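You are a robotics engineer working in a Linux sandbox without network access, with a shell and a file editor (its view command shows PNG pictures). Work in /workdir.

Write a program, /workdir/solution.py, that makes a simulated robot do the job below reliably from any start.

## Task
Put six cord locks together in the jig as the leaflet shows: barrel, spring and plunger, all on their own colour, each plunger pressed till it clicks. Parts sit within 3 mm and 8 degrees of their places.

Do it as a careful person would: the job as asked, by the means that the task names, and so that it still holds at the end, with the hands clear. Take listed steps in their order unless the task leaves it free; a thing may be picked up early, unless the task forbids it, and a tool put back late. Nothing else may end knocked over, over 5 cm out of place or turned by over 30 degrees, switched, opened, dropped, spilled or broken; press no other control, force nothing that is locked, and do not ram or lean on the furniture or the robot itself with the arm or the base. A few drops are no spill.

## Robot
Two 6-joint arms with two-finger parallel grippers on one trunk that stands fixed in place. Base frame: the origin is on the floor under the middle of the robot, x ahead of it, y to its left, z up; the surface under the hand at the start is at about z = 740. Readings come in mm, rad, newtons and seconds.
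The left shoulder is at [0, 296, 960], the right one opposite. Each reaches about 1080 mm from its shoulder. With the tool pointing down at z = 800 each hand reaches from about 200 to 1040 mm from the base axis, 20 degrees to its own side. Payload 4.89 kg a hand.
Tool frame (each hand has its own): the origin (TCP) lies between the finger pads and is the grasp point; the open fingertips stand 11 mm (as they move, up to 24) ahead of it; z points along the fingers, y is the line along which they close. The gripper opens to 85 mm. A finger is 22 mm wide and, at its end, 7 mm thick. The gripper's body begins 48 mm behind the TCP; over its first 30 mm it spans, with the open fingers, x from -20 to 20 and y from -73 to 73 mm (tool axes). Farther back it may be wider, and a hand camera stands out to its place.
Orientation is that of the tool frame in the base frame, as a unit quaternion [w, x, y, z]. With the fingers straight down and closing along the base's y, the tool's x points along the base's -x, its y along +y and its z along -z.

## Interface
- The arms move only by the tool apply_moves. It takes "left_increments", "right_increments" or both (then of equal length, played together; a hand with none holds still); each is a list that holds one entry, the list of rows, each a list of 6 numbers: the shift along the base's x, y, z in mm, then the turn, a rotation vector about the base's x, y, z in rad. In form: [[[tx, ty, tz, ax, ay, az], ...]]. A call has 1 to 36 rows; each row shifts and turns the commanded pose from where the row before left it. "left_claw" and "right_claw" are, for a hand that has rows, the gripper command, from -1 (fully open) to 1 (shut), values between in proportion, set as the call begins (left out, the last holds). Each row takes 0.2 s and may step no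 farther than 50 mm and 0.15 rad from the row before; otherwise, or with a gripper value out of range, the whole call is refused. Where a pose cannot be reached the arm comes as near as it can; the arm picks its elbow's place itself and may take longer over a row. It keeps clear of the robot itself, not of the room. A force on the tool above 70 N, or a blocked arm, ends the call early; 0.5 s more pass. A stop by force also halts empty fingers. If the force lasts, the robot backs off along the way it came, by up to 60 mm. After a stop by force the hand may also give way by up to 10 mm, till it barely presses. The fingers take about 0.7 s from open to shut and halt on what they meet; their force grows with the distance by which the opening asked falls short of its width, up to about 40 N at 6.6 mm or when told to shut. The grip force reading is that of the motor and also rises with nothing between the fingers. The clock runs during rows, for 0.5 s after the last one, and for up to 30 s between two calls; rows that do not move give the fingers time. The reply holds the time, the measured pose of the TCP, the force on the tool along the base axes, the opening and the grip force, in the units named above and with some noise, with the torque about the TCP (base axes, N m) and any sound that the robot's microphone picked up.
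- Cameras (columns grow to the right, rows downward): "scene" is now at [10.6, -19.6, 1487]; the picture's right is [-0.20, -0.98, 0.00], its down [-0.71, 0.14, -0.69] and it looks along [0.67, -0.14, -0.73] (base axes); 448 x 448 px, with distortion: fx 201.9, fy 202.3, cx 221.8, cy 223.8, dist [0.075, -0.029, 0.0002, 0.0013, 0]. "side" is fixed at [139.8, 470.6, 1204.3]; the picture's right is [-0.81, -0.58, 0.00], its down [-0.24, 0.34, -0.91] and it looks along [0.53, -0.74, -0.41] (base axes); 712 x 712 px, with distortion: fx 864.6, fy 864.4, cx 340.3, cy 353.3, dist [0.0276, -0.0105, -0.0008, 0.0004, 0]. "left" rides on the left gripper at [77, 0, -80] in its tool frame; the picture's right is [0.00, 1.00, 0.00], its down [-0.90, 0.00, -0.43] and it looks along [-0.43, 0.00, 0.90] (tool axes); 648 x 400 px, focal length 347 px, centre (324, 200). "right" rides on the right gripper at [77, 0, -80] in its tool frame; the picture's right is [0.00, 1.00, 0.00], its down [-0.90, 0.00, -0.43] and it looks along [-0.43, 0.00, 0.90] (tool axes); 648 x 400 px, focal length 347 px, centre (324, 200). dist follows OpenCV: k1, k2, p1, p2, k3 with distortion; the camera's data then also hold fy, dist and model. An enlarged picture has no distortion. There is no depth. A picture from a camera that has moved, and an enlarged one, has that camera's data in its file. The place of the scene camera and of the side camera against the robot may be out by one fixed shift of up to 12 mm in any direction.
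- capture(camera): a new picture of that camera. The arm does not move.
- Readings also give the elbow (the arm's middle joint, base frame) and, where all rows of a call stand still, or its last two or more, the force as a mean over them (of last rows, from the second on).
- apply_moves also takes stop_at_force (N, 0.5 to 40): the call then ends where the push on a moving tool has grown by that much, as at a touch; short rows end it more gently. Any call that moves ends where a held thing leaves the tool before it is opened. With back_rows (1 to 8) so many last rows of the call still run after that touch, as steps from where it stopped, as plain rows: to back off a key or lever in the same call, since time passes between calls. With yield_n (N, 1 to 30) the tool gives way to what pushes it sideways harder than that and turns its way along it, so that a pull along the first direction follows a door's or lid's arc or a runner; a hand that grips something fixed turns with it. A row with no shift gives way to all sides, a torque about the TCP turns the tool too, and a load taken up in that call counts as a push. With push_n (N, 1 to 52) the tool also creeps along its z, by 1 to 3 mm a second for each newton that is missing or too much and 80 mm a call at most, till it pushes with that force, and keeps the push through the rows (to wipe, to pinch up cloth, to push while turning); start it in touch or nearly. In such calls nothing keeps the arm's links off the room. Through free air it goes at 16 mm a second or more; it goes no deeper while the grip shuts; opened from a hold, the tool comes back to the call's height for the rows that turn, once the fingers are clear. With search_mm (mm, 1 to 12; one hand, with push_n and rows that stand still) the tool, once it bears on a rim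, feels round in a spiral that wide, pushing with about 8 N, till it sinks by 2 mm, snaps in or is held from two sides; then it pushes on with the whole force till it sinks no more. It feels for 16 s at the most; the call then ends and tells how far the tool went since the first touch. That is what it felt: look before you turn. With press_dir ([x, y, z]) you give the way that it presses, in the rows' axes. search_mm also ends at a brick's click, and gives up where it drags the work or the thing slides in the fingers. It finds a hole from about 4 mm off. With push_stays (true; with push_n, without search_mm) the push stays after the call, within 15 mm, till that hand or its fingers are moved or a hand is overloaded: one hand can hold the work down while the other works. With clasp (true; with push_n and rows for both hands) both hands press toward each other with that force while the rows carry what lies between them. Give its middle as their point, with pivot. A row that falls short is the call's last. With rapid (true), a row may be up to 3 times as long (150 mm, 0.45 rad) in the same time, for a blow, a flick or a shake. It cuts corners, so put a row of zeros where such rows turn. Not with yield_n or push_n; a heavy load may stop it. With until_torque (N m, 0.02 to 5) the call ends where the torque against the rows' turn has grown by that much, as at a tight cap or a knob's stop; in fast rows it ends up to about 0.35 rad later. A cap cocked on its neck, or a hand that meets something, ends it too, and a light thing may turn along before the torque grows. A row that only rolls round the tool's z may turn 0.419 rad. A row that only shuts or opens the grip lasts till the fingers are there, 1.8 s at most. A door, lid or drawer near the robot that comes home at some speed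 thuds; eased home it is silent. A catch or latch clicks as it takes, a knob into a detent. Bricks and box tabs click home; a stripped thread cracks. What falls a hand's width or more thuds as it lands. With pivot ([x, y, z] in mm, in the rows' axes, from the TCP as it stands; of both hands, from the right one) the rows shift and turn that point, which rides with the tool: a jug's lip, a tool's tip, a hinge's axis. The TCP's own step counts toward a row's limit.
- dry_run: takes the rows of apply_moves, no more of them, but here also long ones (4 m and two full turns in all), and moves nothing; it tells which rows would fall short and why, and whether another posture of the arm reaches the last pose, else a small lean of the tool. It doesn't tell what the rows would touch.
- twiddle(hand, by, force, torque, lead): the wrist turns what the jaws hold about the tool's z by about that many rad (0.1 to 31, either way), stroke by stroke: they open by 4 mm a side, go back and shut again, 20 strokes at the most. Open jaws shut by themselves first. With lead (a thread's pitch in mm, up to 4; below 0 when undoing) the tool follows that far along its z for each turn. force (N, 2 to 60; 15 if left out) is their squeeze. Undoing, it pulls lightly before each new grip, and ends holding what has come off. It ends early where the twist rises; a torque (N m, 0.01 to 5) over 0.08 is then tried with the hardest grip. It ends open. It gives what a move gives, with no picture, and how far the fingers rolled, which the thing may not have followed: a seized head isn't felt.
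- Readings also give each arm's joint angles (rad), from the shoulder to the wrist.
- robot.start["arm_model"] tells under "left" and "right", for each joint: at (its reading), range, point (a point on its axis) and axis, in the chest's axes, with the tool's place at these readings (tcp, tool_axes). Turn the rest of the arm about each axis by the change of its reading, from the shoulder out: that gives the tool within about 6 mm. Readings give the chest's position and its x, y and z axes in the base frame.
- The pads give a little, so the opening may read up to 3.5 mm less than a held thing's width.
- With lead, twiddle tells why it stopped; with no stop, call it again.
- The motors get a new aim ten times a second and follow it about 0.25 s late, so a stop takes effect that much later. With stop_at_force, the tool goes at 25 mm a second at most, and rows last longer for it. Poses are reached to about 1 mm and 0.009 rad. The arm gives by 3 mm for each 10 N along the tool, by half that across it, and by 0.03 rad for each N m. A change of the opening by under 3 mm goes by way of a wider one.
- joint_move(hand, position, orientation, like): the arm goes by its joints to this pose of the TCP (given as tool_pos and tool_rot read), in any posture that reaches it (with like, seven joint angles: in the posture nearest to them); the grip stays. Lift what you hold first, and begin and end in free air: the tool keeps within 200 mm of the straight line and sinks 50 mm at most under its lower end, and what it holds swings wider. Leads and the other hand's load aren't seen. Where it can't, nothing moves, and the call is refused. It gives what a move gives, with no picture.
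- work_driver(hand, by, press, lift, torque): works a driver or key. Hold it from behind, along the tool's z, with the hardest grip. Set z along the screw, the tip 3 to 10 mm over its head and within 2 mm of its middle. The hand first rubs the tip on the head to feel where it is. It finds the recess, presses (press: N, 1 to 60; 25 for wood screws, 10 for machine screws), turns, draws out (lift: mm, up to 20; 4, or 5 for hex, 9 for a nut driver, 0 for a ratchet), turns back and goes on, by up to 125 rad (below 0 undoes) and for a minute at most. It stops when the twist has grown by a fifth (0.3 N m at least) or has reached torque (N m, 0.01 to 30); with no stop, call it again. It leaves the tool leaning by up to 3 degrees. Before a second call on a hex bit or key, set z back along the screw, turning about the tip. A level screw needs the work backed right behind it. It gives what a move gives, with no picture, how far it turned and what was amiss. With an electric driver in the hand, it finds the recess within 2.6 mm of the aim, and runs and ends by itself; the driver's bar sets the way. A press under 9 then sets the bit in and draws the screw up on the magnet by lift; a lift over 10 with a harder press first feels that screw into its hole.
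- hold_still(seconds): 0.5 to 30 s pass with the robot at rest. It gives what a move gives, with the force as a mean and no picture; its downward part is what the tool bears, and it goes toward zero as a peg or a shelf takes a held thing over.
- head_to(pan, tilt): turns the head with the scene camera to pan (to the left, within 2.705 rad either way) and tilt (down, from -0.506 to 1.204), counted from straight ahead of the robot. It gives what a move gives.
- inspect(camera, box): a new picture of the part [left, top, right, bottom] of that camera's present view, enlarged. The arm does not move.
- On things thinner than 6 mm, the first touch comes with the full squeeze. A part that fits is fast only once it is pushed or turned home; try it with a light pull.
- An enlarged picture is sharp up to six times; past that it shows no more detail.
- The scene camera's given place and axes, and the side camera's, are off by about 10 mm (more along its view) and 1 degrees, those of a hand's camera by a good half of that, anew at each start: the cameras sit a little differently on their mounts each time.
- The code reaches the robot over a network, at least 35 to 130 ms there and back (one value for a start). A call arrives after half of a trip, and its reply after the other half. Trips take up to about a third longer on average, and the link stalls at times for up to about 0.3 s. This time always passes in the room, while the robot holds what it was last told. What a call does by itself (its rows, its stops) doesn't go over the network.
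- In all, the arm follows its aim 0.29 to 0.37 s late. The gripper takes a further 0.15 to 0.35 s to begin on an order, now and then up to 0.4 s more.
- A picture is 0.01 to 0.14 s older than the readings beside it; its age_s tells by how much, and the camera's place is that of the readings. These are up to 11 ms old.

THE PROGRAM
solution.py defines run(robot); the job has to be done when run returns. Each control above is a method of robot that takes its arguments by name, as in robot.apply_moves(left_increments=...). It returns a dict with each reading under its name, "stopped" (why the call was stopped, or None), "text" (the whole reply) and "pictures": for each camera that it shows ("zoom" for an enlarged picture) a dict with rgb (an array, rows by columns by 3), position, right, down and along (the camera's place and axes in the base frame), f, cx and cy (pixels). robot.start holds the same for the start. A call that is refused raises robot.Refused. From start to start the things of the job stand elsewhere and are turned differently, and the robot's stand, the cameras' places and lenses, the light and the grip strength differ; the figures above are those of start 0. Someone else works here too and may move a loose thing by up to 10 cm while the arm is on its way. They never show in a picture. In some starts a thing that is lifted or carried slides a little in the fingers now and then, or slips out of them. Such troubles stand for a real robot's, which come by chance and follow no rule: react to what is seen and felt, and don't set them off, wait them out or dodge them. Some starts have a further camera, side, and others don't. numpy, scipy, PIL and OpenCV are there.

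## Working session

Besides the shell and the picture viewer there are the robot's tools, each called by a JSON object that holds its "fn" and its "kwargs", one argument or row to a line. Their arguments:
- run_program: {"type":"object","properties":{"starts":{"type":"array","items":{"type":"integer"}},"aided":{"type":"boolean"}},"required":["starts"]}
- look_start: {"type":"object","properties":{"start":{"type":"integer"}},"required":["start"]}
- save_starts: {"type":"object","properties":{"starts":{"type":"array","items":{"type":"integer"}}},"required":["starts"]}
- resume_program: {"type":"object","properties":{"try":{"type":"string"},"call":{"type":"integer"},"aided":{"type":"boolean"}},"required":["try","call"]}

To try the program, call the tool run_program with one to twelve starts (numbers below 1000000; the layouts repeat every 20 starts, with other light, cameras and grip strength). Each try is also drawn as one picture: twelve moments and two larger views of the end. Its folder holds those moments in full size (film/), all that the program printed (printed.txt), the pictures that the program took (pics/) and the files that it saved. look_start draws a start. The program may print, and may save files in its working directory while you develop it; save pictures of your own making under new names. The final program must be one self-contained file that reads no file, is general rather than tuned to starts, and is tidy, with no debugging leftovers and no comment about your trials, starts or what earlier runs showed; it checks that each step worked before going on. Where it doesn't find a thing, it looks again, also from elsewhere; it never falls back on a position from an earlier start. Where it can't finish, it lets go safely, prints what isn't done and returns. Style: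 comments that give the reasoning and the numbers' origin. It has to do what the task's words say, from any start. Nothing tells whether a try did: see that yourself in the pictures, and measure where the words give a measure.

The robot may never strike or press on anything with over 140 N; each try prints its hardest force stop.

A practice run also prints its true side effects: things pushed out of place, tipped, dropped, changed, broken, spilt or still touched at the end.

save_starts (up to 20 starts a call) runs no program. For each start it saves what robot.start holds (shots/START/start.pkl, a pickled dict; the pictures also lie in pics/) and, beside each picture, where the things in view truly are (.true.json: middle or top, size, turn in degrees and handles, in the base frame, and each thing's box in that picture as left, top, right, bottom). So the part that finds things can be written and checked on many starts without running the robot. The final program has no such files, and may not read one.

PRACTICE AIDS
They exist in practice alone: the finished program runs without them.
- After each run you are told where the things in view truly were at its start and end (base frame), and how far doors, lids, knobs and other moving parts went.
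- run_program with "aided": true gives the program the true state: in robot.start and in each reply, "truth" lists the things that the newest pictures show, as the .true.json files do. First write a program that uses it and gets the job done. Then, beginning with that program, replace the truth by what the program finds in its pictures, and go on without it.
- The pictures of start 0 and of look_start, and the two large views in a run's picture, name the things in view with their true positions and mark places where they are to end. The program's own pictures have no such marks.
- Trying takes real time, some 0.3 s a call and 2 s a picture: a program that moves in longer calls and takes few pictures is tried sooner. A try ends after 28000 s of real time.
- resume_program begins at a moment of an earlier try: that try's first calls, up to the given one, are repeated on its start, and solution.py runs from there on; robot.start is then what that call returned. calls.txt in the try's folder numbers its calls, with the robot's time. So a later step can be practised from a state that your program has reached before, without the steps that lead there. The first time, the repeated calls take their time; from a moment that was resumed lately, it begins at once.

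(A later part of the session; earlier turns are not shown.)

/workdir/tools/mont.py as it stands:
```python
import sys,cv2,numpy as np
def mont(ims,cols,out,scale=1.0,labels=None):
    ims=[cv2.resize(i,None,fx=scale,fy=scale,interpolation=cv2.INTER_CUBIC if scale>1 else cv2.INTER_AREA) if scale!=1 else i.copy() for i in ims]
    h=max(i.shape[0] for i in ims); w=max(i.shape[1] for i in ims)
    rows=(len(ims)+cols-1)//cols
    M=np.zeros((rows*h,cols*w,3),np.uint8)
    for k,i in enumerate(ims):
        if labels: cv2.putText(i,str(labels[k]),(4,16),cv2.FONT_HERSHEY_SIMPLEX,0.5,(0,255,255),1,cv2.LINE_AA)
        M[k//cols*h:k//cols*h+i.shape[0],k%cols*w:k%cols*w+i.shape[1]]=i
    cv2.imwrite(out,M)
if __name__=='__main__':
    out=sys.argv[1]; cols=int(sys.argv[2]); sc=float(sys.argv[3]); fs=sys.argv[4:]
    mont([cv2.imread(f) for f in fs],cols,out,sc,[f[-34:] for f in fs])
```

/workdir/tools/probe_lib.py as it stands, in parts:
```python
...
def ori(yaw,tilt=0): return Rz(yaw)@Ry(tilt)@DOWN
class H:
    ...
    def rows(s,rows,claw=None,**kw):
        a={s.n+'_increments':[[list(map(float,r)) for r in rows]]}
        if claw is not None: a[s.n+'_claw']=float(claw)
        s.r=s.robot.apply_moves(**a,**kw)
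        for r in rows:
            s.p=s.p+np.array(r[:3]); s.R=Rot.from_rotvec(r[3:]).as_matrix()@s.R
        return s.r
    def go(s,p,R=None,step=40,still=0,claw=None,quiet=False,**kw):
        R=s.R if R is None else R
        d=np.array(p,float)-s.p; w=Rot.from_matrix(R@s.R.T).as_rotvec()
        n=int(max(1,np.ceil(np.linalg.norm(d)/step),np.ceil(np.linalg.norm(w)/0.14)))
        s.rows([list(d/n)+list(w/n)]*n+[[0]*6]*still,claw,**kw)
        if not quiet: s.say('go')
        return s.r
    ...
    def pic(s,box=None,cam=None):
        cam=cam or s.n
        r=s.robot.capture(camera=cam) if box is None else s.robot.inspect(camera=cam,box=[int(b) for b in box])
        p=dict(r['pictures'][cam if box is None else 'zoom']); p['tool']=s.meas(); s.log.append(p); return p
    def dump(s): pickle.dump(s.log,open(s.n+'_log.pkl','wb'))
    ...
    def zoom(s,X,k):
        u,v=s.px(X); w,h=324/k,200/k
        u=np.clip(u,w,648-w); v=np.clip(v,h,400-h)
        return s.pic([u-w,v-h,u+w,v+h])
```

{"fn": "run_program", "kwargs": {
  "starts": [0]
}}

```text
start 0: the program ran to its end; ended at 58 s after 50 calls; force stops 0; side effects: none; picture: runs/003_start0/film.png
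truly, at the start (base frame, mm): lock barrel middle [642.0, -355.0, 758.0], turned -97.0 degrees; barrel spring middle [563.0, -320.0, 750.0], turned 96.0 degrees; lock barrel middle [640.0, -119.0, 758.0], turned 32.0 degrees; barrel spring middle [803.0, -114.0, 750.0], turned -146.0 degrees; lock barrel middle [611.0, 123.0, 758.0], turned -105.0 degrees; barrel spring middle [884.0, -288.0, 750.0], turned 89.0 degrees; lock barrel middle [533.0, -212.0, 758.0], turned 79.0 degrees; barrel spring middle [867.0, -115.0, 750.0], turned 60.0 degrees; lock barrel middle [549.0, -26.0, 758.0], turned 32.0 degrees; barrel spring middle [708.0, -115.0, 750.0], turned 7.0 degrees; lock barrel middle [534.0, -75.0, 758.0], turned 174.0 degrees; barrel spring middle [721.0, -361.0, 750.0], turned -30.0 degrees; oval plunger middle [841.0, -295.0, 754.0], turned 102.0 degrees; oval plunger middle [596.0, -332.0, 754.0], turned 76.0 degrees; oval plunger middle [770.0, -407.0, 758.0], turned 10.0 degrees; oval plunger middle [527.0, -417.0, 754.0], turned -166.0 degrees
truly, at the end (base frame, mm): lock barrel middle [642.0, -355.0, 758.0], turned -97.0 degrees; barrel spring middle [563.0, -320.0, 750.0], turned 96.0 degrees; lock barrel middle [640.0, -119.0, 758.0], turned 32.0 degrees; barrel spring middle [803.0, -114.0, 750.0], turned -146.0 degrees; lock barrel middle [611.0, 123.0, 758.0], turned -105.0 degrees; barrel spring middle [884.0, -288.0, 750.0], turned 89.0 degrees; lock barrel middle [533.0, -212.0, 758.0], turned 79.0 degrees; barrel spring middle [867.0, -115.0, 750.0], turned 60.0 degrees; lock barrel middle [549.0, -26.0, 758.0], turned 32.0 degrees; barrel spring middle [708.0, -115.0, 750.0], turned 7.0 degrees; lock barrel middle [534.0, -75.0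, 758.0], turned 174.0 degrees; barrel spring middle [721.0, -361.0, 750.0], turned -30.0 degrees; oval plunger middle [841.0, -295.0, 754.0], turned 102.0 degrees; oval plunger middle [596.0, -332.0, 754.0], turned 76.0 degrees; oval plunger middle [770.0, -407.0, 758.0], turned 10.0 degrees; oval plunger middle [527.0, -417.0, 754.0], turned -166.0 degrees
 t 22.3 cmd [ 600.  -212.   901.5] err [ 0.9  0.4 -0.2] rot [0. 0. 0.] F [0.0, 0.2, -0.6] w 85.5 g 0.1  []
go right t 23.3 cmd [ 600. -212.  901.] err [0.8 0.4 0.3] rot [0. 0. 0.] F [0.5, -0.6, 0.1] w 85.5 g 0.1  []
go right t 24.2 cmd [ 600.  -212.   900.5] err [-0.4  0.7 -0.4] rot [0. 0. 0.] F [0.4, -0.3, -0.8] w 85.5 g 0.2  []
go right t 25.1 cmd [ 600. -212.  900.] err [-0.3  0.7  0.2] rot [0. 0. 0.] F [0.6, 0.0, 0.6] w 85.5 g 0.1  []
go right t 26.1 cmd [ 600. -212.  900.] err [-0.3  0.7  0.2] rot [0. 0. 0.] F [-0.9, 0.7, 0.8] w 85.5 g 0.1  []
go right t 27.0 cmd [ 600. -212.  900.] err [-0.3  0.7  0.2] rot [0. 0. 0.] F [-0.1, -0.1, -0.5] w 85.5 g 0.0  []
go right t 27.9 cmd [ 600. -212.  900.] err [-0.3  0.7  0.2] rot [0. 0. 0.] F [-0.1, 0.7, -0.8] w 85.5 g 0.0  []
go right t 29.9 cmd [ 602. -212.  800.] err [-0.1  1.7 -0.8] rot [0. 0. 0.] F [0.0, -1.0, 0.0] w 85.5 g 0.0  []
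{'stopped': None, 'text': 'taken', 'taken': ''}
go right t 31.1 cmd [ 602. -212.  830.] err [-0.5  0.5 -1.1] rot [ 0. -2.  0.] F [0.2, -0.9, 0.0] w 85.5 g 0.0  []
go right t 32.8 cmd [618. -26. 830.] err [-0.9  3.3 -0.1] rot [-4.  2.  0.] F [-0.7, 0.0, 0.4] w 85.5 g 0.1  []
go right t 34.4 cmd [618. -26. 800.] err [-0.2  1.7  0.9] rot [0. 0. 0.] F [0.7, 0.8, -0.5] w 85.5 g 0.1  []
go right t 35.6 cmd [618. -26. 850.] err [0.4 0.5 0.3] rot [ 0. -2.  0.] F [0.8, 0.5, 0.1] w 85.5 g 0.1  []
go right t 38.4 cmd [ 790. -235.  850.] err [ 0.8  0.8 -1.2] rot [0. 0. 0.] F [1.2, -0.2, -0.4] w 85.5 g 0.1  []
go right t 40.2 cmd [ 790. -235.  800.] err [ 2.  -0.1 -1.2] rot [0. 0. 0.] F [-0.3, 0.0, -0.7] w 85.5 g 0.0  []
go right t 41.6 cmd [ 790. -235.  880.] err [ 1.   0.2 -0.4] rot [0. 0. 0.] F [0.2, -0.1, 0.1] w 85.5 g 0.0  []
go right t 43.6 cmd [ 680. -235.  850.] err [1.7 0.9 0.9] rot [0. 0. 0.] F [0.2, 0.6, 0.0] w 85.5 g 0.0  []
go right t 45.7 cmd [ 680. -235.  850.] err [1.8 1.  0.9] rot [0. 0. 0.] F [0.0, -0.5, 0.1] w 85.5 g 0.1  []
go right t 48.3 cmd [ 680. -235.  850.] err [1.8 1.  0.9] rot [0. 0. 0.] F [0.5, -1.2, -0.3] w 41.7 g 0.1  []
go right t 50.8 cmd [ 680. -235.  850.] err [1.8 1.  0.9] rot [0. 0. 0.] F [-1.1, 0.3, -0.8] w 20.9 g 0.0  []
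go right t 53.1 cmd [ 680. -235.  850.] err [1.8 1.  0.9] rot [0. 0. 0.] F [0.4, -0.5, 1.1] w 10.2 g 0.1  []
go right t 55.6 cmd [ 680. -235.  850.] err [1.8 1.  0.9] rot [0. 0. 0.] F [-0.6, -0.1, 0.3] w 0.0 g 30.4  []
go right t 57.4 cmd [ 560. -100.  900.] err [-0.3 -0.3  0.8] rot [-1.2  -3.81 -0.39] F [0.0, 0.2, 0.6] w 0.0 g 30.8  []
```

```bash
cd /workdir; head -20 runs/003_start0/printed.txt | cut -c1-150; ls runs/003_start0 runs/003_start0/pics | grep -v json | tr '\n' ' '
```

```text
go left t 2.1 cmd [ 500.  300. 1050.] err [-1.2  0.2 -0.2] rot [-4. -2.  0.] F [-0.2, 0.4, 1.0] w 85.2 g 0.0  []
hold left t 3.8 cmd [ 500.  300. 1050.] err [-1.1 -0.1 -0.3] rot [0. 0. 0.] F [-0.7, 0.7, 0.4] w 85.2 g 0.1  []
hold left t 6.4 cmd [ 500.  300. 1050.] err [-1.1 -0.1 -0.3] rot [0. 0. 0.] F [0.4, -0.7, -0.1] w 85.2 g 0.1  []
go right t 8.5 cmd [ 600. -212.  900.] err [-0.9  2.2 -2. ] rot [-4.  2.  0.] F [-0.8, 0.7, 0.6] w 85.5 g 0.0  []
hold right t 9.7 cmd [ 600. -212.  900.] err [-0.9  1.7 -1.8] rot [0. 0. 0.] F [0.2, 1.1, 0.8] w 85.5 g 0.0  []
hold right t 11.3 cmd [ 600. -212.  900.] err [-0.9  1.7 -1.8] rot [0. 0. 0.] F [0.7, 0.0, -0.1] w 85.5 g 0.1  []
hold right t 13.9 cmd [ 600. -212.  900.] err [-0.9  1.7 -1.8] rot [0. 0. 0.] F [-0.4, -0.4, 0.0] w 85.5 g 0.2  []
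go right t 14.8 cmd [ 600.5 -212.   900. ] err [-0.3  1.5 -1.9] rot [0. 0. 0.] F [0.1, 0.0, -0.2] w 85.5 g 0.1  []
go right t 15.8 cmd [ 601. -212.  900.] err [ 0.1  1.4 -0.8] rot [0. 0. 0.] F [-0.7, -0.7, -0.2] w 85.5 g 0.1  []
go right t 16.7 cmd [ 601.5 -212.   900. ] err [ 0.6  1.4 -0.9] rot [0. 0. 0.] F [0.0, -0.6, -0.4] w 85.5 g 0.0  []
go right t 17.6 cmd [ 601. -212.  900.] err [ 1.   0.1 -1. ] rot [0. 0. 0.] F [-0.5, 0.1, -0.5] w 85.5 g 0.1  []
go right t 18.6 cmd [ 600.5 -212.   900. ] err [ 0.3  0.4 -0.8] rot [0. 0. 0.] F [-0.3, 1.3, -0.8] w 85.5 g 0.1  []
go right t 19.5 cmd [ 600. -212.  900.] err [-0.1  0.4 -1. ] rot [0. 0. 0.] F [0.0, 0.2, -0.3] w 85.5 g 0.0  []
go right t 20.5 cmd [ 600.  -212.   900.5] err [ 0.7  0.4 -0.3] rot [0. 0. 0.] F [-1.2, 0.4, 0.3] w 85.5 g 0.1  []
go right t 21.4 cmd [ 600. -212.  901.] err [0.1 0.5 0.3] rot [0. 0. 0.] F [0.1, 0.0, 0.1] w 85.5 g 0.1  []
go right t 22.3 cmd [ 600.  -212.   901.5] err [ 0.9  0.4 -0.2] rot [0. 0. 0.] F [0.0, 0.2, -0.6] w 85.5 g 0.1  []
go right t 23.3 cmd [ 600. -212.  901.] err [0.8 0.4 0.3] rot [0. 0. 0.] F [0.5, -0.6, 0.1] w 85.5 g 0.1  []
go right t 24.2 cmd [ 600.  -212.   900.5] err [-0.4  0.7 -0.4] rot [0. 0. 0.] F [0.4, -0.3, -0.8] w 85.5 g 0.2  []
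go right t 25.1 cmd [ 600. -212.  900.] err [-0.3  0.7  0.2] rot [0. 0. 0.] F [0.6, 0.0, 0.6] w 85.5 g 0.1  []
go right t 26.1 cmd [ 600. -212.  900.] err [-0.3  0.7  0.2] rot [0. 0. 0.] F [-0.9, 0.7, 0.8] w 85.5 g 0.1  []
runs/003_start0: calls.txt film film.png pics printed.txt right_log.pkl solution.py  runs/003_start0/pics: 000_left.png 000_right.png 000_scene.png 000_side.png 028_right.png 029_zoom.png 034_zoom.png 038_right.png 040_right.png 041_zoom.png 045_right.png 047_right.png 049_right.png 052_right.png 054_right.png 056_right.png 059_zoom.png 
```

```bash
cd /workdir; P=runs/003_start0/pics; python3 tools/mont.py tmp/m1.png 3 1 $P/028_right.png $P/029_zoom.png $P/034_zoom.png $P/038_right.png $P/040_right.png $P/041_zoom.png $P/047_right.png $P/052_right.png $P/056_right.png
```

```text
(no output)
```

View /workdir/tmp/m1.png

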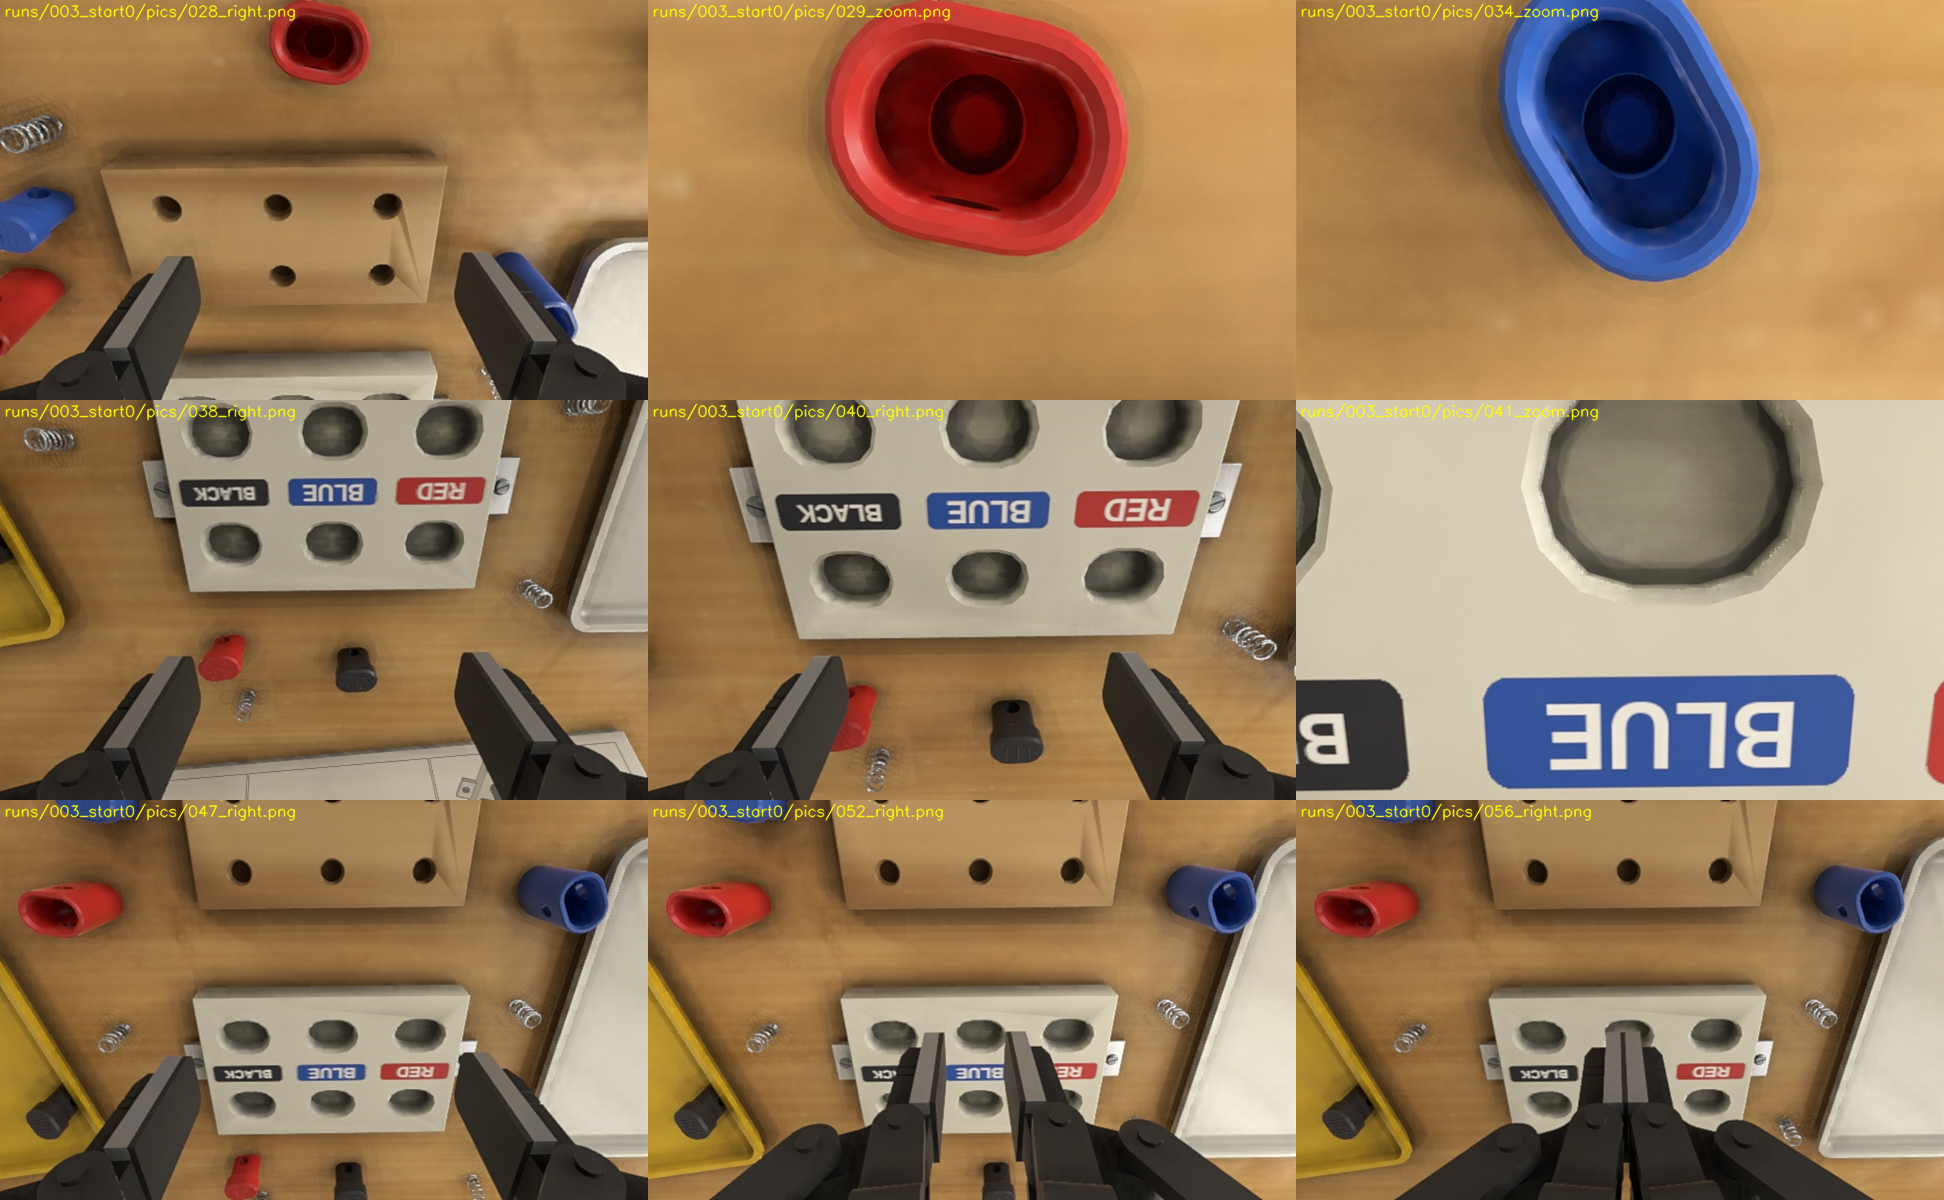

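View /workdir/runs/003_start0/pics/059_zoom.png

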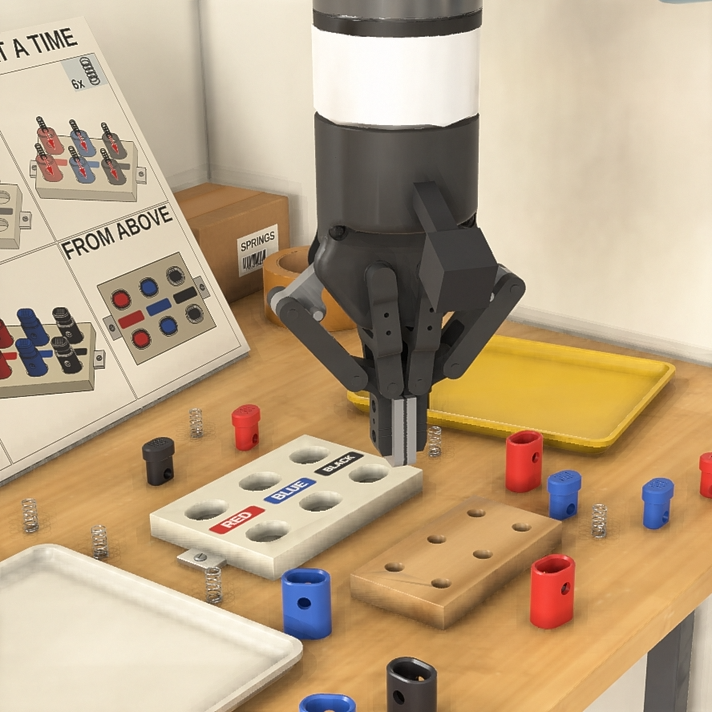

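```bash
cd /workdir; python3 - <<'E'
import pickle,numpy as np
from scipy.spatial.transform import Rotation as Rot
np.set_printoptions(precision=4,suppress=True,linewidth=200)
L=pickle.load(open('runs/003_start0/right_log.pkl','rb'))
for p in L[:-1]:
    t,R=p['tool']
    print(R.T@(p['position']-t), R.T@p['right'],R.T@p['along'],p['f'],p['cx'],p['cy'],p['age_s'])
def q2R(q): return Rot.from_quat([q[1],q[2],q[3],q[0]]).as_matrix()
for s in range(20):
    st=pickle.load(open(f'shots/{s}/start.pkl','rb'))
    for h in ('left','right'):
        p=st['pictures'][h]; t=np.array(st[h+'_tool_pos']); R=q2R(st[h+'_tool_rot'])
        print(s,h,R.T@(p['position']-t), R.T@p['right'],R.T@p['along'],p['f'],p['cx'],p['cy'],p.get('dist'),p['rgb'].shape, st['arm_model'][h]['point'][0], st['chest position'])
E
```

```text
[ 76.3  -0.6 -80. ] [-0.0011  1.      0.0006] [-0.4306 -0.001   0.9026] 1041.4 342.0 600.0 0.029
[ 76.   -0.6 -79.9] [-0.0011  1.      0.0007] [-0.4307 -0.0011  0.9025] 1041.4 342.0 600.0 0.03
[ 76.1  -0.7 -79.9] [-0.0013  1.      0.0007] [-0.4306 -0.0013  0.9025] 347.1 324.0 200.0 0.013
[ 76.2  -0.6 -79.7] [-0.0009  1.      0.0005] [-0.4303 -0.0008  0.9027] 347.1 324.0 200.0 0.034
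[ 76.2  -0.6 -79.8] [-0.0009  1.      0.0005] [-0.4303 -0.0008  0.9027] 1041.4 324.0 600.0 0.041
[ 76.1  -0.3 -80. ] [-0.0015  1.      0.0006] [-0.4303 -0.0011  0.9027] 347.1 324.0 200.0 0.031
[ 76.1  -0.4 -80. ] [-0.0015  1.      0.0005] [-0.4304 -0.001   0.9026] 347.1 324.0 200.0 0.043
[ 76.1  -0.4 -80. ] [-0.0014  1.      0.0005] [-0.4304 -0.001   0.9026] 347.1 324.0 200.0 0.024
[ 76.1  -0.4 -80. ] [-0.0014  1.      0.0005] [-0.4304 -0.001   0.9026] 347.1 324.0 200.0 0.014
[ 76.1  -0.4 -80. ] [-0.0015  1.      0.0006] [-0.4304 -0.0011  0.9026] 347.1 324.0 200.0 0.026
[ 76.1  -0.4 -80. ] [-0.0014  1.      0.0005] [-0.4304 -0.001   0.9026] 347.1 324.0 200.0 0.016
0 left [ 76.8   0.2 -80. ] [-0.0011  1.      0.0007] [-0.4307 -0.0011  0.9025] 347.1 324.0 200.0 None (400, 648, 3) [60.0, 420.0, 0.0] [0.1, -0.0, 960.0]
0 right [ 76.1  -0.2 -79.4] [-0.001   1.      0.0006] [-0.4304 -0.0011  0.9027] 347.1 324.0 200.0 None (400, 648, 3) [60.0, -420.0, 0.0] [0.1, -0.0, 960.0]
1 left [ 77.   -0.4 -80.1] [ 0.0004  1.     -0.0004] [-0.4315  0.0005  0.9021] 347.1 324.0 200.0 None (400, 648, 3) [60.0, 420.0, 0.0] [-0.1, -0.1, 960.0]
1 right [ 78.       0.34   -80.0008] [ 0.0006  1.     -0.001 ] [-0.4317  0.0012  0.9021] 347.1 324.0 200.0 None (400, 648, 3) [60.0, -420.0, 0.0] [-0.1, -0.1, 960.0]
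2 left [ 77.1  -0.2 -80.3] [-0.0013  1.      0.0003] [-0.4297 -0.0009  0.903 ] 347.1 324.0 200.0 None (400, 648, 3) [60.0, 420.0, 0.0] [-0.1, 0.1, 959.8]
2 right [ 77.0026   1.246  -79.4   ] [-0.0003  1.     -0.0003] [-0.4305  0.0001  0.9026] 347.1 324.0 200.0 None (400, 648, 3) [60.0, -420.0, 0.0] [-0.1, 0.1, 959.8]
3 left [ 76.7  -0.6 -79.9] [0.0011 1.     0.0028] [-0.4308 -0.0021  0.9025] 347.1 324.0 200.0 None (400, 648, 3) [60.0, 420.0, 0.0] [-0.1, -0.2, 960.1]
3 right [ 78.1   0.1 -79.8] [0.001  1.     0.0024] [-0.4306 -0.0017  0.9026] 347.1 324.0 200.0 None (400, 648, 3) [60.0, -420.0, 0.0] [-0.1, -0.2, 960.1]
4 left [ 76.6   0.1 -79.9] [-0.001   1.     -0.0006] [-0.4307  0.0002  0.9025] 347.1 324.0 200.0 None (400, 648, 3) [60.0, 420.0, 0.0] [-0.2, -0.0, 959.9]
4 right [ 76.5     -1.0596 -79.798 ] [-0.0006  1.     -0.0009] [-0.4311  0.0006  0.9023] 347.1 324.0 200.0 None (400, 648, 3) [60.0, -420.0, 0.0] [-0.2, -0.0, 959.9]
5 left [ 77.   -0.2 -80.1] [0.0006 1.     0.    ] [-0.4299  0.0003  0.9029] 347.1 324.0 200.0 None (400, 648, 3) [60.0, 420.0, 0.0] [-0.0, -0.1, 960.1]
5 right [ 77.9   0.6 -80. ] [ 0.0006  1.     -0.0004] [-0.4298  0.0006  0.903 ] 347.1 324.0 200.0 None (400, 648, 3) [60.0, -420.0, 0.0] [-0.0, -0.1, 960.1]
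6 left [ 76.5   0.3 -80.2] [0.0012 1.     0.    ] [-0.4314  0.0005  0.9022] 347.1 324.0 200.0 None (400, 648, 3) [60.0, 420.0, 0.0] [-0.0, 0.1, 960.0]
6 right [ 76.3  -1.2 -79.8] [ 0.0008  1.     -0.0001] [-0.4311  0.0005  0.9023] 347.1 324.0 200.0 None (400, 648, 3) [60.0, -420.0, 0.0] [-0.0, 0.1, 960.0]
7 left [ 76.6   0.2 -80.2] [-0.0014  1.     -0.0007] [-0.4308  0.0002  0.9025] 347.1 324.0 200.0 None (400, 648, 3) [60.0, 420.0, 0.0] [-0.0, -0.0, 960.0]
7 right [ 77.   -1.  -79.9] [-0.0014  1.     -0.0006] [-0.4308 -0.0001  0.9024] 347.1 324.0 200.0 None (400, 648, 3) [60.0, -420.0, 0.0] [-0.0, -0.0, 960.0]
8 left [ 76.5   0.3 -79.7] [-0.0005  1.      0.0001] [-0.4307 -0.0004  0.9025] 347.1 324.0 200.0 None (400, 648, 3) [60.0, 420.0, 0.0] [-0.1, -0.0, 959.9]
8 right [ 77.2     -0.66   -79.9988] [-0.0003  1.      0.0001] [-0.4316 -0.0002  0.9021] 347.1 324.0 200.0 None (400, 648, 3) [60.0, -420.0, 0.0] [-0.1, -0.0, 959.9]
9 left [ 77.   -0.1 -79.9] [ 0.0003  1.     -0.0002] [-0.4296  0.0004  0.903 ] 347.1 324.0 200.0 None (400, 648, 3) [60.0, 420.0, 0.0] [-0.0, 0.1, 960.0]
9 right [ 76.8      0.7406 -79.7016] [ 0.001   1.     -0.0002] [-0.4299  0.0006  0.9029] 347.1 324.0 200.0 None (400, 648, 3) [60.0, -420.0, 0.0] [-0.0, 0.1, 960.0]
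10 left [ 77.1  -0.3 -80. ] [0.0016 1.     0.    ] [-0.4302  0.0008  0.9028] 347.1 324.0 200.0 None (400, 648, 3) [60.0, 420.0, 0.0] [-0.0, 0.1, 960.0]
10 right [ 77.3   0.5 -79.9] [ 0.0014  1.     -0.0006] [-0.4301  0.0011  0.9028] 347.1 324.0 200.0 None (400, 648, 3) [60.0, -420.0, 0.0] [-0.0, 0.1, 960.0]
11 left [ 76.9  -0.3 -80.2] [-0.0002  1.      0.0004] [-0.4295 -0.0004  0.9031] 347.1 324.0 200.0 None (400, 648, 3) [60.0, 420.0, 0.0] [-0.1, -0.0, 960.0]
11 right [ 77.6   0.8 -80.2] [-0.0002  1.      0.0005] [-0.4299 -0.0005  0.9028] 347.1 324.0 200.0 None (400, 648, 3) [60.0, -420.0, 0.0] [-0.1, -0.0, 960.0]
12 left [ 77.1  -0.2 -80.2] [0.0009 1.     0.0006] [-0.4304 -0.0002  0.9026] 347.1 324.0 200.0 None (400, 648, 3) [60.0, 420.0, 0.0] [0.2, 0.1, 960.0]
12 right [ 77.9   0.2 -79.8] [0.0005 1.     0.0006] [-0.4303 -0.0003  0.9027] 347.1 324.0 200.0 None (400, 648, 3) [60.0, -420.0, 0.0] [0.2, 0.1, 960.0]
13 left [ 76.7   0.  -80.1] [0.0007 1.     0.0012] [-0.4311 -0.0008  0.9023] 347.1 324.0 200.0 None (400, 648, 3) [60.0, 420.0, 0.0] [-0.1, 0.2, 960.1]
13 right [ 77.5  -0.8 -79.6] [0.0007 1.     0.0005] [-0.431  -0.0002  0.9024] 347.1 324.0 200.0 None (400, 648, 3) [60.0, -420.0, 0.0] [-0.1, 0.2, 960.1]
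14 left [ 76.9  -0.4 -79.9] [-0.001  1.     0.001] [-0.4313 -0.0013  0.9022] 347.1 324.0 200.0 None (400, 648, 3) [60.0, 420.0, 0.0] [-0.0, -0.1, 960.1]
14 right [ 77.8   0.6 -80.1] [-0.001   1.      0.0011] [-0.4312 -0.0014  0.9023] 347.1 324.0 200.0 None (400, 648, 3) [60.0, -420.0, 0.0] [-0.0, -0.1, 960.1]
15 left [ 76.9  -0.4 -79.9] [0.0005 1.     0.0007] [-0.4313 -0.0005  0.9022] 347.1 324.0 200.0 None (400, 648, 3) [60.0, 420.0, 0.0] [0.2, -0.1, 959.9]
15 right [ 77.9   0.  -79.9] [0.0001 1.     0.0001] [-0.4316 -0.0001  0.902 ] 347.1 324.0 200.0 None (400, 648, 3) [60.0, -420.0, 0.0] [0.2, -0.1, 959.9]
16 left [ 77.1   0.  -80.1] [-0.0014  1.      0.0004] [-0.4304 -0.0009  0.9027] 347.1 324.0 200.0 None (400, 648, 3) [60.0, 420.0, 0.0] [0.1, 0.1, 960.1]
16 right [ 77.8      0.2402 -79.9006] [-0.0009  1.     -0.0007] [-0.4302  0.0002  0.9027] 347.1 324.0 200.0 None (400, 648, 3) [60.0, -420.0, 0.0] [0.1, 0.1, 960.1]
17 left [ 76.5  -0.1 -79.9] [-0.0003  1.      0.0002] [-0.4312 -0.0003  0.9022] 347.1 324.0 200.0 None (400, 648, 3) [60.0, 420.0, 0.0] [0.0, 0.1, 960.1]
17 right [ 77.3  -0.5 -79.8] [-0.0006  1.      0.    ] [-0.4314 -0.0003  0.9022] 347.1 324.0 200.0 None (400, 648, 3) [60.0, -420.0, 0.0] [0.0, 0.1, 960.1]
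18 left [ 77.   -0.1 -80.1] [-0.0002  1.      0.001 ] [-0.4317 -0.0011  0.902 ] 347.1 324.0 200.0 None (400, 648, 3) [60.0, 420.0, 0.0] [0.0, 0.0, 959.9]
18 right [ 76.2   0.6 -80.1] [-0.0001  1.      0.0012] [-0.4319 -0.0011  0.902 ] 347.1 324.0 200.0 None (400, 648, 3) [60.0, -420.0, 0.0] [0.0, 0.0, 959.9]
19 left [ 77.3   0.1 -80. ] [-0.0016  1.      0.0007] [-0.4302 -0.0012  0.9028] 347.1 324.0 200.0 None (400, 648, 3) [60.0, 420.0, 0.0] [0.1, 0.1, 960.0]
19 right [ 76.    0.1 -79.6] [-0.0017  1.      0.0002] [-0.4302 -0.001   0.9027] 347.1 324.0 200.0 None (400, 648, 3) [60.0, -420.0, 0.0] [0.1, 0.1, 960.0]
```

```bash
cd /workdir
cat > tools/vis.py <<'E'
import numpy as np, cv2, pickle, json
from scipy.spatial.transform import Rotation as Rot
np.set_printoptions(precision=3,suppress=True,linewidth=200)
class V:
    def __init__(s,p,m=np.zeros(6)):
        s.p=p; s.rgb=p['rgb']; R=np.column_stack([p['right'],p['down'],p['along']]); u,_,vt=np.linalg.svd(R); s.R0=u@vt
        s.C0=np.array(p['position'],float); s.f=p['f']; s.c=np.array([p['cx']-.5,p['cy']-.5]); s.set(m)
    def set(s,m): s.C=s.C0+s.R0@m[:3]; s.R=s.R0@Rot.from_rotvec(m[3:]).as_matrix()
    def proj(s,X):
        q=(np.asarray(X,float)-s.C)@s.R; return q[...,:2]/q[...,2:]*s.f+s.c
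    def ray(s,uv):
        uv=np.asarray(uv,float); d=np.concatenate([(uv-s.c)/s.f,np.ones(uv.shape[:-1]+(1,))],-1); return d@s.R.T
    def plane(s,uv,z):
        d=s.ray(uv); return s.C+d*((z-s.C[2])/d[...,2:])
    def ortho(s,x0,x1,y0,y1,z,res):
        xs=np.arange(x1,x0,-res); ys=np.arange(y1,y0,-res)
        X=np.stack([*np.meshgrid(xs,ys,indexing='ij'),np.full((len(xs),len(ys)),z)],-1)
        uv=s.proj(X).astype(np.float32)
        return cv2.remap(s.rgb,uv[...,0],uv[...,1],cv2.INTER_LINEAR)
E
python3 - <<'E'
import sys; sys.path.insert(0,'tools')
from vis import *
L=pickle.load(open('runs/003_start0/right_log.pkl','rb'))
print(V(L[2]).plane([332,92],758), V(L[3]).plane([340,110],758))
E
cat tools/probe_lib.py > solution.py; cat >> solution.py <<'E'
def look(h,X,yaw,tilt,dist,v=130):
    R=ori(yaw,tilt); a=np.array([-0.4305,0,0.9026]); d=np.array([-0.9026,0,-0.4305])
    ray=a+d*(v-200)/347; ray/=np.linalg.norm(ray)
    h.go(np.array(X)-R@(np.array([77,0,-80.])+dist*ray),R,still=2)
def run(robot):
    L=H(robot,'left'); R=H(robot,'right')
    L.go([500,350,1050])
    J=[744,-228,758]
    for yaw,tilt,dist in [(0,10,260),(0,10,190),(0,-15,200),(45,15,190),(90,15,190),(90,-15,230),(135,0,200),(90,0,260),(0,25,200),(-45,15,190),(-90,15,190),(-90,-15,230),(-135,0,200),(-90,0,260),(0,0,200)]:
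        look(R,J,yaw,tilt,dist); R.pic()
    R.zoom(J,2)
    R.zoom([744-30,-228,758],5)
    for X in ([533,-212,758],[596,-332,754],[563,-320,750],[708,-115,750],[630,-230,758]):
        for yaw in (-60,0,60):
            look(R,X,yaw,0,190,v=170); R.zoom(X,5 if X[0]!=630 else 2)
    for x in (480,600,720):
        for y in (-480,-250,-20):
            R.go([x+60,y,930],ori(0,10),still=2); R.pic()
    R.go([600,-230,1000],ori(0,-40),still=2); R.pic()
    R.go([600,-100,1000],ori(-25,-40),still=2); R.pic()
    R.go([600,-400,1000],ori(-45,-40),still=2); R.pic()
    R.dump()
E
```

```text
[ 739.602 -231.027  758.   ] [ 739.287 -230.128  758.   ]
```

{"fn": "run_program", "kwargs": {
  "starts": [0]
}}

```text
start 0: the program ran to its end; ended at 123 s after 87 calls; force stops 0; side effects: none; picture: runs/004_start0/film.png
truly, at the start (base frame, mm): lock barrel middle [642.0, -355.0, 758.0], turned -97.0 degrees; barrel spring middle [563.0, -320.0, 750.0], turned 96.0 degrees; lock barrel middle [640.0, -119.0, 758.0], turned 32.0 degrees; barrel spring middle [803.0, -114.0, 750.0], turned -146.0 degrees; lock barrel middle [611.0, 123.0, 758.0], turned -105.0 degrees; barrel spring middle [884.0, -288.0, 750.0], turned 89.0 degrees; lock barrel middle [533.0, -212.0, 758.0], turned 79.0 degrees; barrel spring middle [867.0, -115.0, 750.0], turned 60.0 degrees; lock barrel middle [549.0, -26.0, 758.0], turned 32.0 degrees; barrel spring middle [708.0, -115.0, 750.0], turned 7.0 degrees; lock barrel middle [534.0, -75.0, 758.0], turned 174.0 degrees; barrel spring middle [721.0, -361.0, 750.0], turned -30.0 degrees; oval plunger middle [841.0, -295.0, 754.0], turned 102.0 degrees; oval plunger middle [596.0, -332.0, 754.0], turned 76.0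 degrees; oval plunger middle [770.0, -407.0, 758.0], turned 10.0 degrees; oval plunger middle [527.0, -417.0, 754.0], turned -166.0 degrees
truly, at the end (base frame, mm): lock barrel middle [642.0, -355.0, 758.0], turned -97.0 degrees; barrel spring middle [563.0, -320.0, 750.0], turned 96.0 degrees; lock barrel middle [640.0, -119.0, 758.0], turned 32.0 degrees; barrel spring middle [803.0, -114.0, 750.0], turned -146.0 degrees; lock barrel middle [611.0, 123.0, 758.0], turned -105.0 degrees; barrel spring middle [884.0, -288.0, 750.0], turned 89.0 degrees; lock barrel middle [533.0, -212.0, 758.0], turned 79.0 degrees; barrel spring middle [867.0, -115.0, 750.0], turned 60.0 degrees; lock barrel middle [549.0, -26.0, 758.0], turned 32.0 degrees; barrel spring middle [708.0, -115.0, 750.0], turned 7.0 degrees; lock barrel middle [534.0, -75.0, 758.0], turned 174.0 degrees; barrel spring middle [721.0, -361.0, 750.0], turned -30.0 degrees; oval plunger middle [841.0, -295.0, 754.0], turned 102.0 degrees; oval plunger middle [596.0, -332.0, 754.0], turned 76.0 degrees; oval plunger middle [770.0, -407.0, 758.0], turned 10.0 degrees; oval plunger middle [527.0, -417.0, 754.0], turned -166.0 degrees
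.2] w 85.5 g 0.0  []
go right t 66.6 cmd [ 573.28 -320.    847.9 ] err [ 0.12 -0.5  -0.5 ] rot [-2.  0. -0.] F [0.4, -0.2, 0.6] w 85.5 g 0.1  []
go right t 69.5 cmd [ 568.14 -311.1   847.9 ] err [ 0.46 -0.7   0.2 ] rot [-0.    0.    1.76] F [0.6, 0.0, -0.2] w 85.5 g 0.0  []
go right t 73.8 cmd [ 713.14 -123.9   847.9 ] err [ 2.06 -1.2   1.1 ] rot [-2.46  3.73 -0.03] F [-0.7, -0.9, 0.9] w 85.5 g 0.0  []
go right t 76.6 cmd [ 718.28 -115.    847.9 ] err [ 1.12 -0.7  -0.4 ] rot [-2.  0.  4.] F [0.6, 0.1, -0.5] w 85.5 g 0.1  []
go right t 79.5 cmd [ 713.14 -106.1   847.9 ] err [ 0.56 -1.3  -0.5 ] rot [-0.73 -2.73 -2.71] F [0.2, 0.8, -0.3] w 85.5 g 0.1  []
go right t 83.8 cmd [ 635.14 -238.9   855.9 ] err [-0.14 -2.1  -1.1 ] rot [-1.27 -6.19 -1.76] F [0.1, -0.4, -0.4] w 85.5 g 0.0  []
go right t 86.7 cmd [ 640.28 -230.    855.9 ] err [ 0.42 -1.7  -1.6 ] rot [ 2. -4. -2.] F [0.9, -0.1, 0.3] w 85.5 g 0.0  []
go right t 89.5 cmd [ 635.14 -221.1   855.9 ] err [ 0.16 -2.1  -0.2 ] rot [ 5.46 -1.46  0.03] F [0.9, -0.1, -0.4] w 85.5 g 0.1  []
go right t 92.4 cmd [ 540. -480.  930.] err [ 0.5 -0.5 -2. ] rot [ 2.52 -0.28  5.8 ] F [-0.6, -0.4, 0.3] w 85.5 g 0.1  []
go right t 94.9 cmd [ 540. -250.  930.] err [-1.8 -3.2 -3.4] rot [ 2.52 -0.28  5.8 ] F [0.9, 0.4, 0.3] w 85.5 g 0.0  []
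go right t 97.4 cmd [540. -20. 930.] err [-1.  -3.3 -1.3] rot [ 2.52 -0.28  5.8 ] F [-0.6, 0.3, -0.2] w 85.5 g 0.0  []
go right t 101.0 cmd [ 660. -480.  930.] err [ 1.7 -4.  -1.3] rot [ 2.52 -0.28  5.8 ] F [-0.6, 0.1, 0.0] w 85.5 g 0.1  []
go right t 103.5 cmd [ 660. -250.  930.] err [ 0.1 -1.2 -2.5] rot [ 2.52 -0.28  5.8 ] F [0.5, -0.6, 0.5] w 85.5 g 0.2  []
go right t 106.0 cmd [660. -20. 930.] err [ 0.1 -3.7 -2.2] rot [ 2.52 -0.28  5.8 ] F [-1.1, 0.2, 0.9] w 85.5 g 0.0  []
go right t 109.7 cmd [ 780. -480.  930.] err [ 0.4 -2.3 -1.3] rot [ 2.52 -0.28  5.8 ] F [-0.6, 0.2, -1.0] w 85.5 g 0.0  []
go right t 112.2 cmd [ 780. -250.  930.] err [ 0.4 -1.3 -2.9] rot [ 2.52 -0.28  5.8 ] F [0.4, -0.5, 0.1] w 85.5 g 0.1  []
go right t 114.6 cmd [780. -20. 930.] err [-1.  -5.2  1.2] rot [ 2.52 -0.28  5.8 ] F [0.4, 0.0, 0.1] w 85.5 g 0.0  []
go right t 117.5 cmd [ 600. -230. 1000.] err [ 0.9 -0.6 -1.1] rot [ 1.2  -2.32  2.56] F [0.4, 0.6, 0.0] w 85.5 g 0.0  []
go right t 119.6 cmd [ 600. -100. 1000.] err [ 1.9 -1.7  0.2] rot [-1.88 -1.97 -1.78] F [0.6, -0.1, -0.2] w 85.5 g 0.0  []
go right t 122.5 cmd [ 600. -400. 1000.] err [ 1.5 -0.8 -0.4] rot [-1.74  0.57 -1.5 ] F [-0.2, 0.5, -0.3] w 85.5 g 0.1  []
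```

```bash
cd /workdir; cut -c1-130 runs/004_start0/printed.txt | head -17; python3 - <<'E'
import sys; sys.path.insert(0,'tools')
from vis import *
from mont import mont
L=pickle.load(open('runs/004_start0/right_log.pkl','rb'))
print(len(L))
for p in L[:17]:
    t,R=p['tool']
    print(p['position']-t-R@np.array([77,0,-80]))
mont([p['rgb'][:,:,::-1] for p in L[15:32]],4,'tmp/m1.png',0.7,list(range(15,32)))
mont([p['rgb'][:,:,::-1] for p in L[32:]],3,'tmp/m2.png',0.9,list(range(32,50)))
E
```

```text
go left t 2.6 cmd [ 500.  350. 1050.] err [-1.7 -2.7 -1.1] rot [-4. -2.  0.] F [-0.2, 0.3, 1.3] w 85.2 g 0.0  []
go right t 5.3 cmd [ 787.38 -228.    925.18] err [ 0.12  2.4  -1.98] rot [-4.16 -0.28 -1.64] F [1.0, 0.0, 0.7] w 85.5 g 0.1  []
go right t 7.0 cmd [ 792.37 -228.    855.36] err [ 1.83  1.8  -0.96] rot [-4.16 -0.28 -1.64] F [-0.1, 0.4, 0.0] w 85.5 g 0.1  []
go right t 9.1 cmd [ 741.83 -228.    875.42] err [ 1.17  0.2  -0.72] rot [ 0.   -1.06  0.  ] F [0.4, -0.5, 0.8] w 85.5 g 0.1  []
go right t 11.7 cmd [ 784.08 -187.92  850.77] err [-0.08  0.02 -0.27] rot [-0.12  1.11  3.63] F [0.4, 0.8, -0.2] w 85.5 g 0.0  []
go right t 14.2 cmd [ 744.   -171.32  850.77] err [ 0.2   0.02 -0.27] rot [ 2.21 -4.58 -2.25] F [-0.2, -0.8, -1.0] w 85.5 g 0.1  [
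go right t 16.3 cmd [ 744.   -244.75  901.63] err [-2.4   0.35 -0.23] rot [-3.61 -2.81 -0.37] F [0.7, -0.2, 0.3] w 85.5 g 0.1  []
go right t 18.8 cmd [ 723.99 -207.99  871.98] err [-1.09  0.09 -0.28] rot [-0.77 -1.85  3.97] F [0.7, 0.7, -0.4] w 85.5 g 0.1  []
go right t 21.2 cmd [ 744.   -214.31  930.17] err [ 0.2  -1.29 -0.17] rot [-1.41 -1.41  5.66] F [0.1, -1.2, 0.4] w 85.5 g 0.1  []
go right t 24.9 cmd [ 817.82 -228.    849.34] err [-0.02  0.1  -0.14] rot [-0.43  1.22 -1.95] F [0.2, -0.6, 0.2] w 85.5 g 0.1  []
go right t 27.4 cmd [ 784.08 -268.08  850.77] err [-0.08  0.68  0.33] rot [-0.26 -1.17  0.7 ] F [0.2, -0.6, 0.4] w 85.5 g 0.1  []
go right t 29.9 cmd [ 744.   -284.68  850.77] err [ 0.2  -0.12  0.23] rot [-3.61  2.44  3.17] F [0.8, 0.0, 0.2] w 85.5 g 0.1  []
go right t 31.9 cmd [ 744.   -211.25  901.63] err [-0.3   0.45  1.17] rot [-0.59 -1.4   0.18] F [0.5, 0.0, 0.5] w 85.5 g 0.1  []
go right t 34.4 cmd [ 723.99 -248.01  871.98] err [-0.19  0.01  1.02] rot [1.08 2.61 3.11] F [-0.4, 0.0, -0.5] w 85.5 g 0.0  []
go right t 36.9 cmd [ 744.   -241.69  930.17] err [-0.3   0.19  0.03] rot [0.   2.83 2.83] F [-0.7, 0.1, -0.2] w 85.5 g 0.0  []
go right t 40.5 cmd [ 772.3  -228.    871.98] err [ 1.1  -0.6   1.02] rot [ 4. -2.  0.] F [-0.1, -0.5, 0.7] w 85.5 g 0.0  []
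go right t 43.7 cmd [ 538.14 -220.9   855.9 ] err [-0.44 -0.6   2.2 ] rot [ 1.73 -1.    1.71] F [0.6, -0.9, -0.4] w 85.5 g 0.0  []
44
[ 0.963 -0.885 -0.437]
[ 0.963 -0.785 -0.237]
[ 1.042 -0.7   -0.045]
[ 0.306 -0.723 -0.149]
[ 0.666 -0.315 -0.083]
[ 0.696 -0.426  0.112]
[ 0.585 -0.83  -0.042]
[ 0.678 -0.414  0.191]
[ 0.548 -0.616 -0.19 ]
[ 1.091 -0.75   0.151]
[ 0.834 -0.622 -0.008]
[ 0.798 -0.916 -0.388]
[ 0.613 -0.63  -0.117]
[ 0.792 -0.5    0.   ]
[ 1.06  -0.58  -0.045]
[ 1.06  -0.58  -0.045]
[ 1.06  -0.58   0.055]
```

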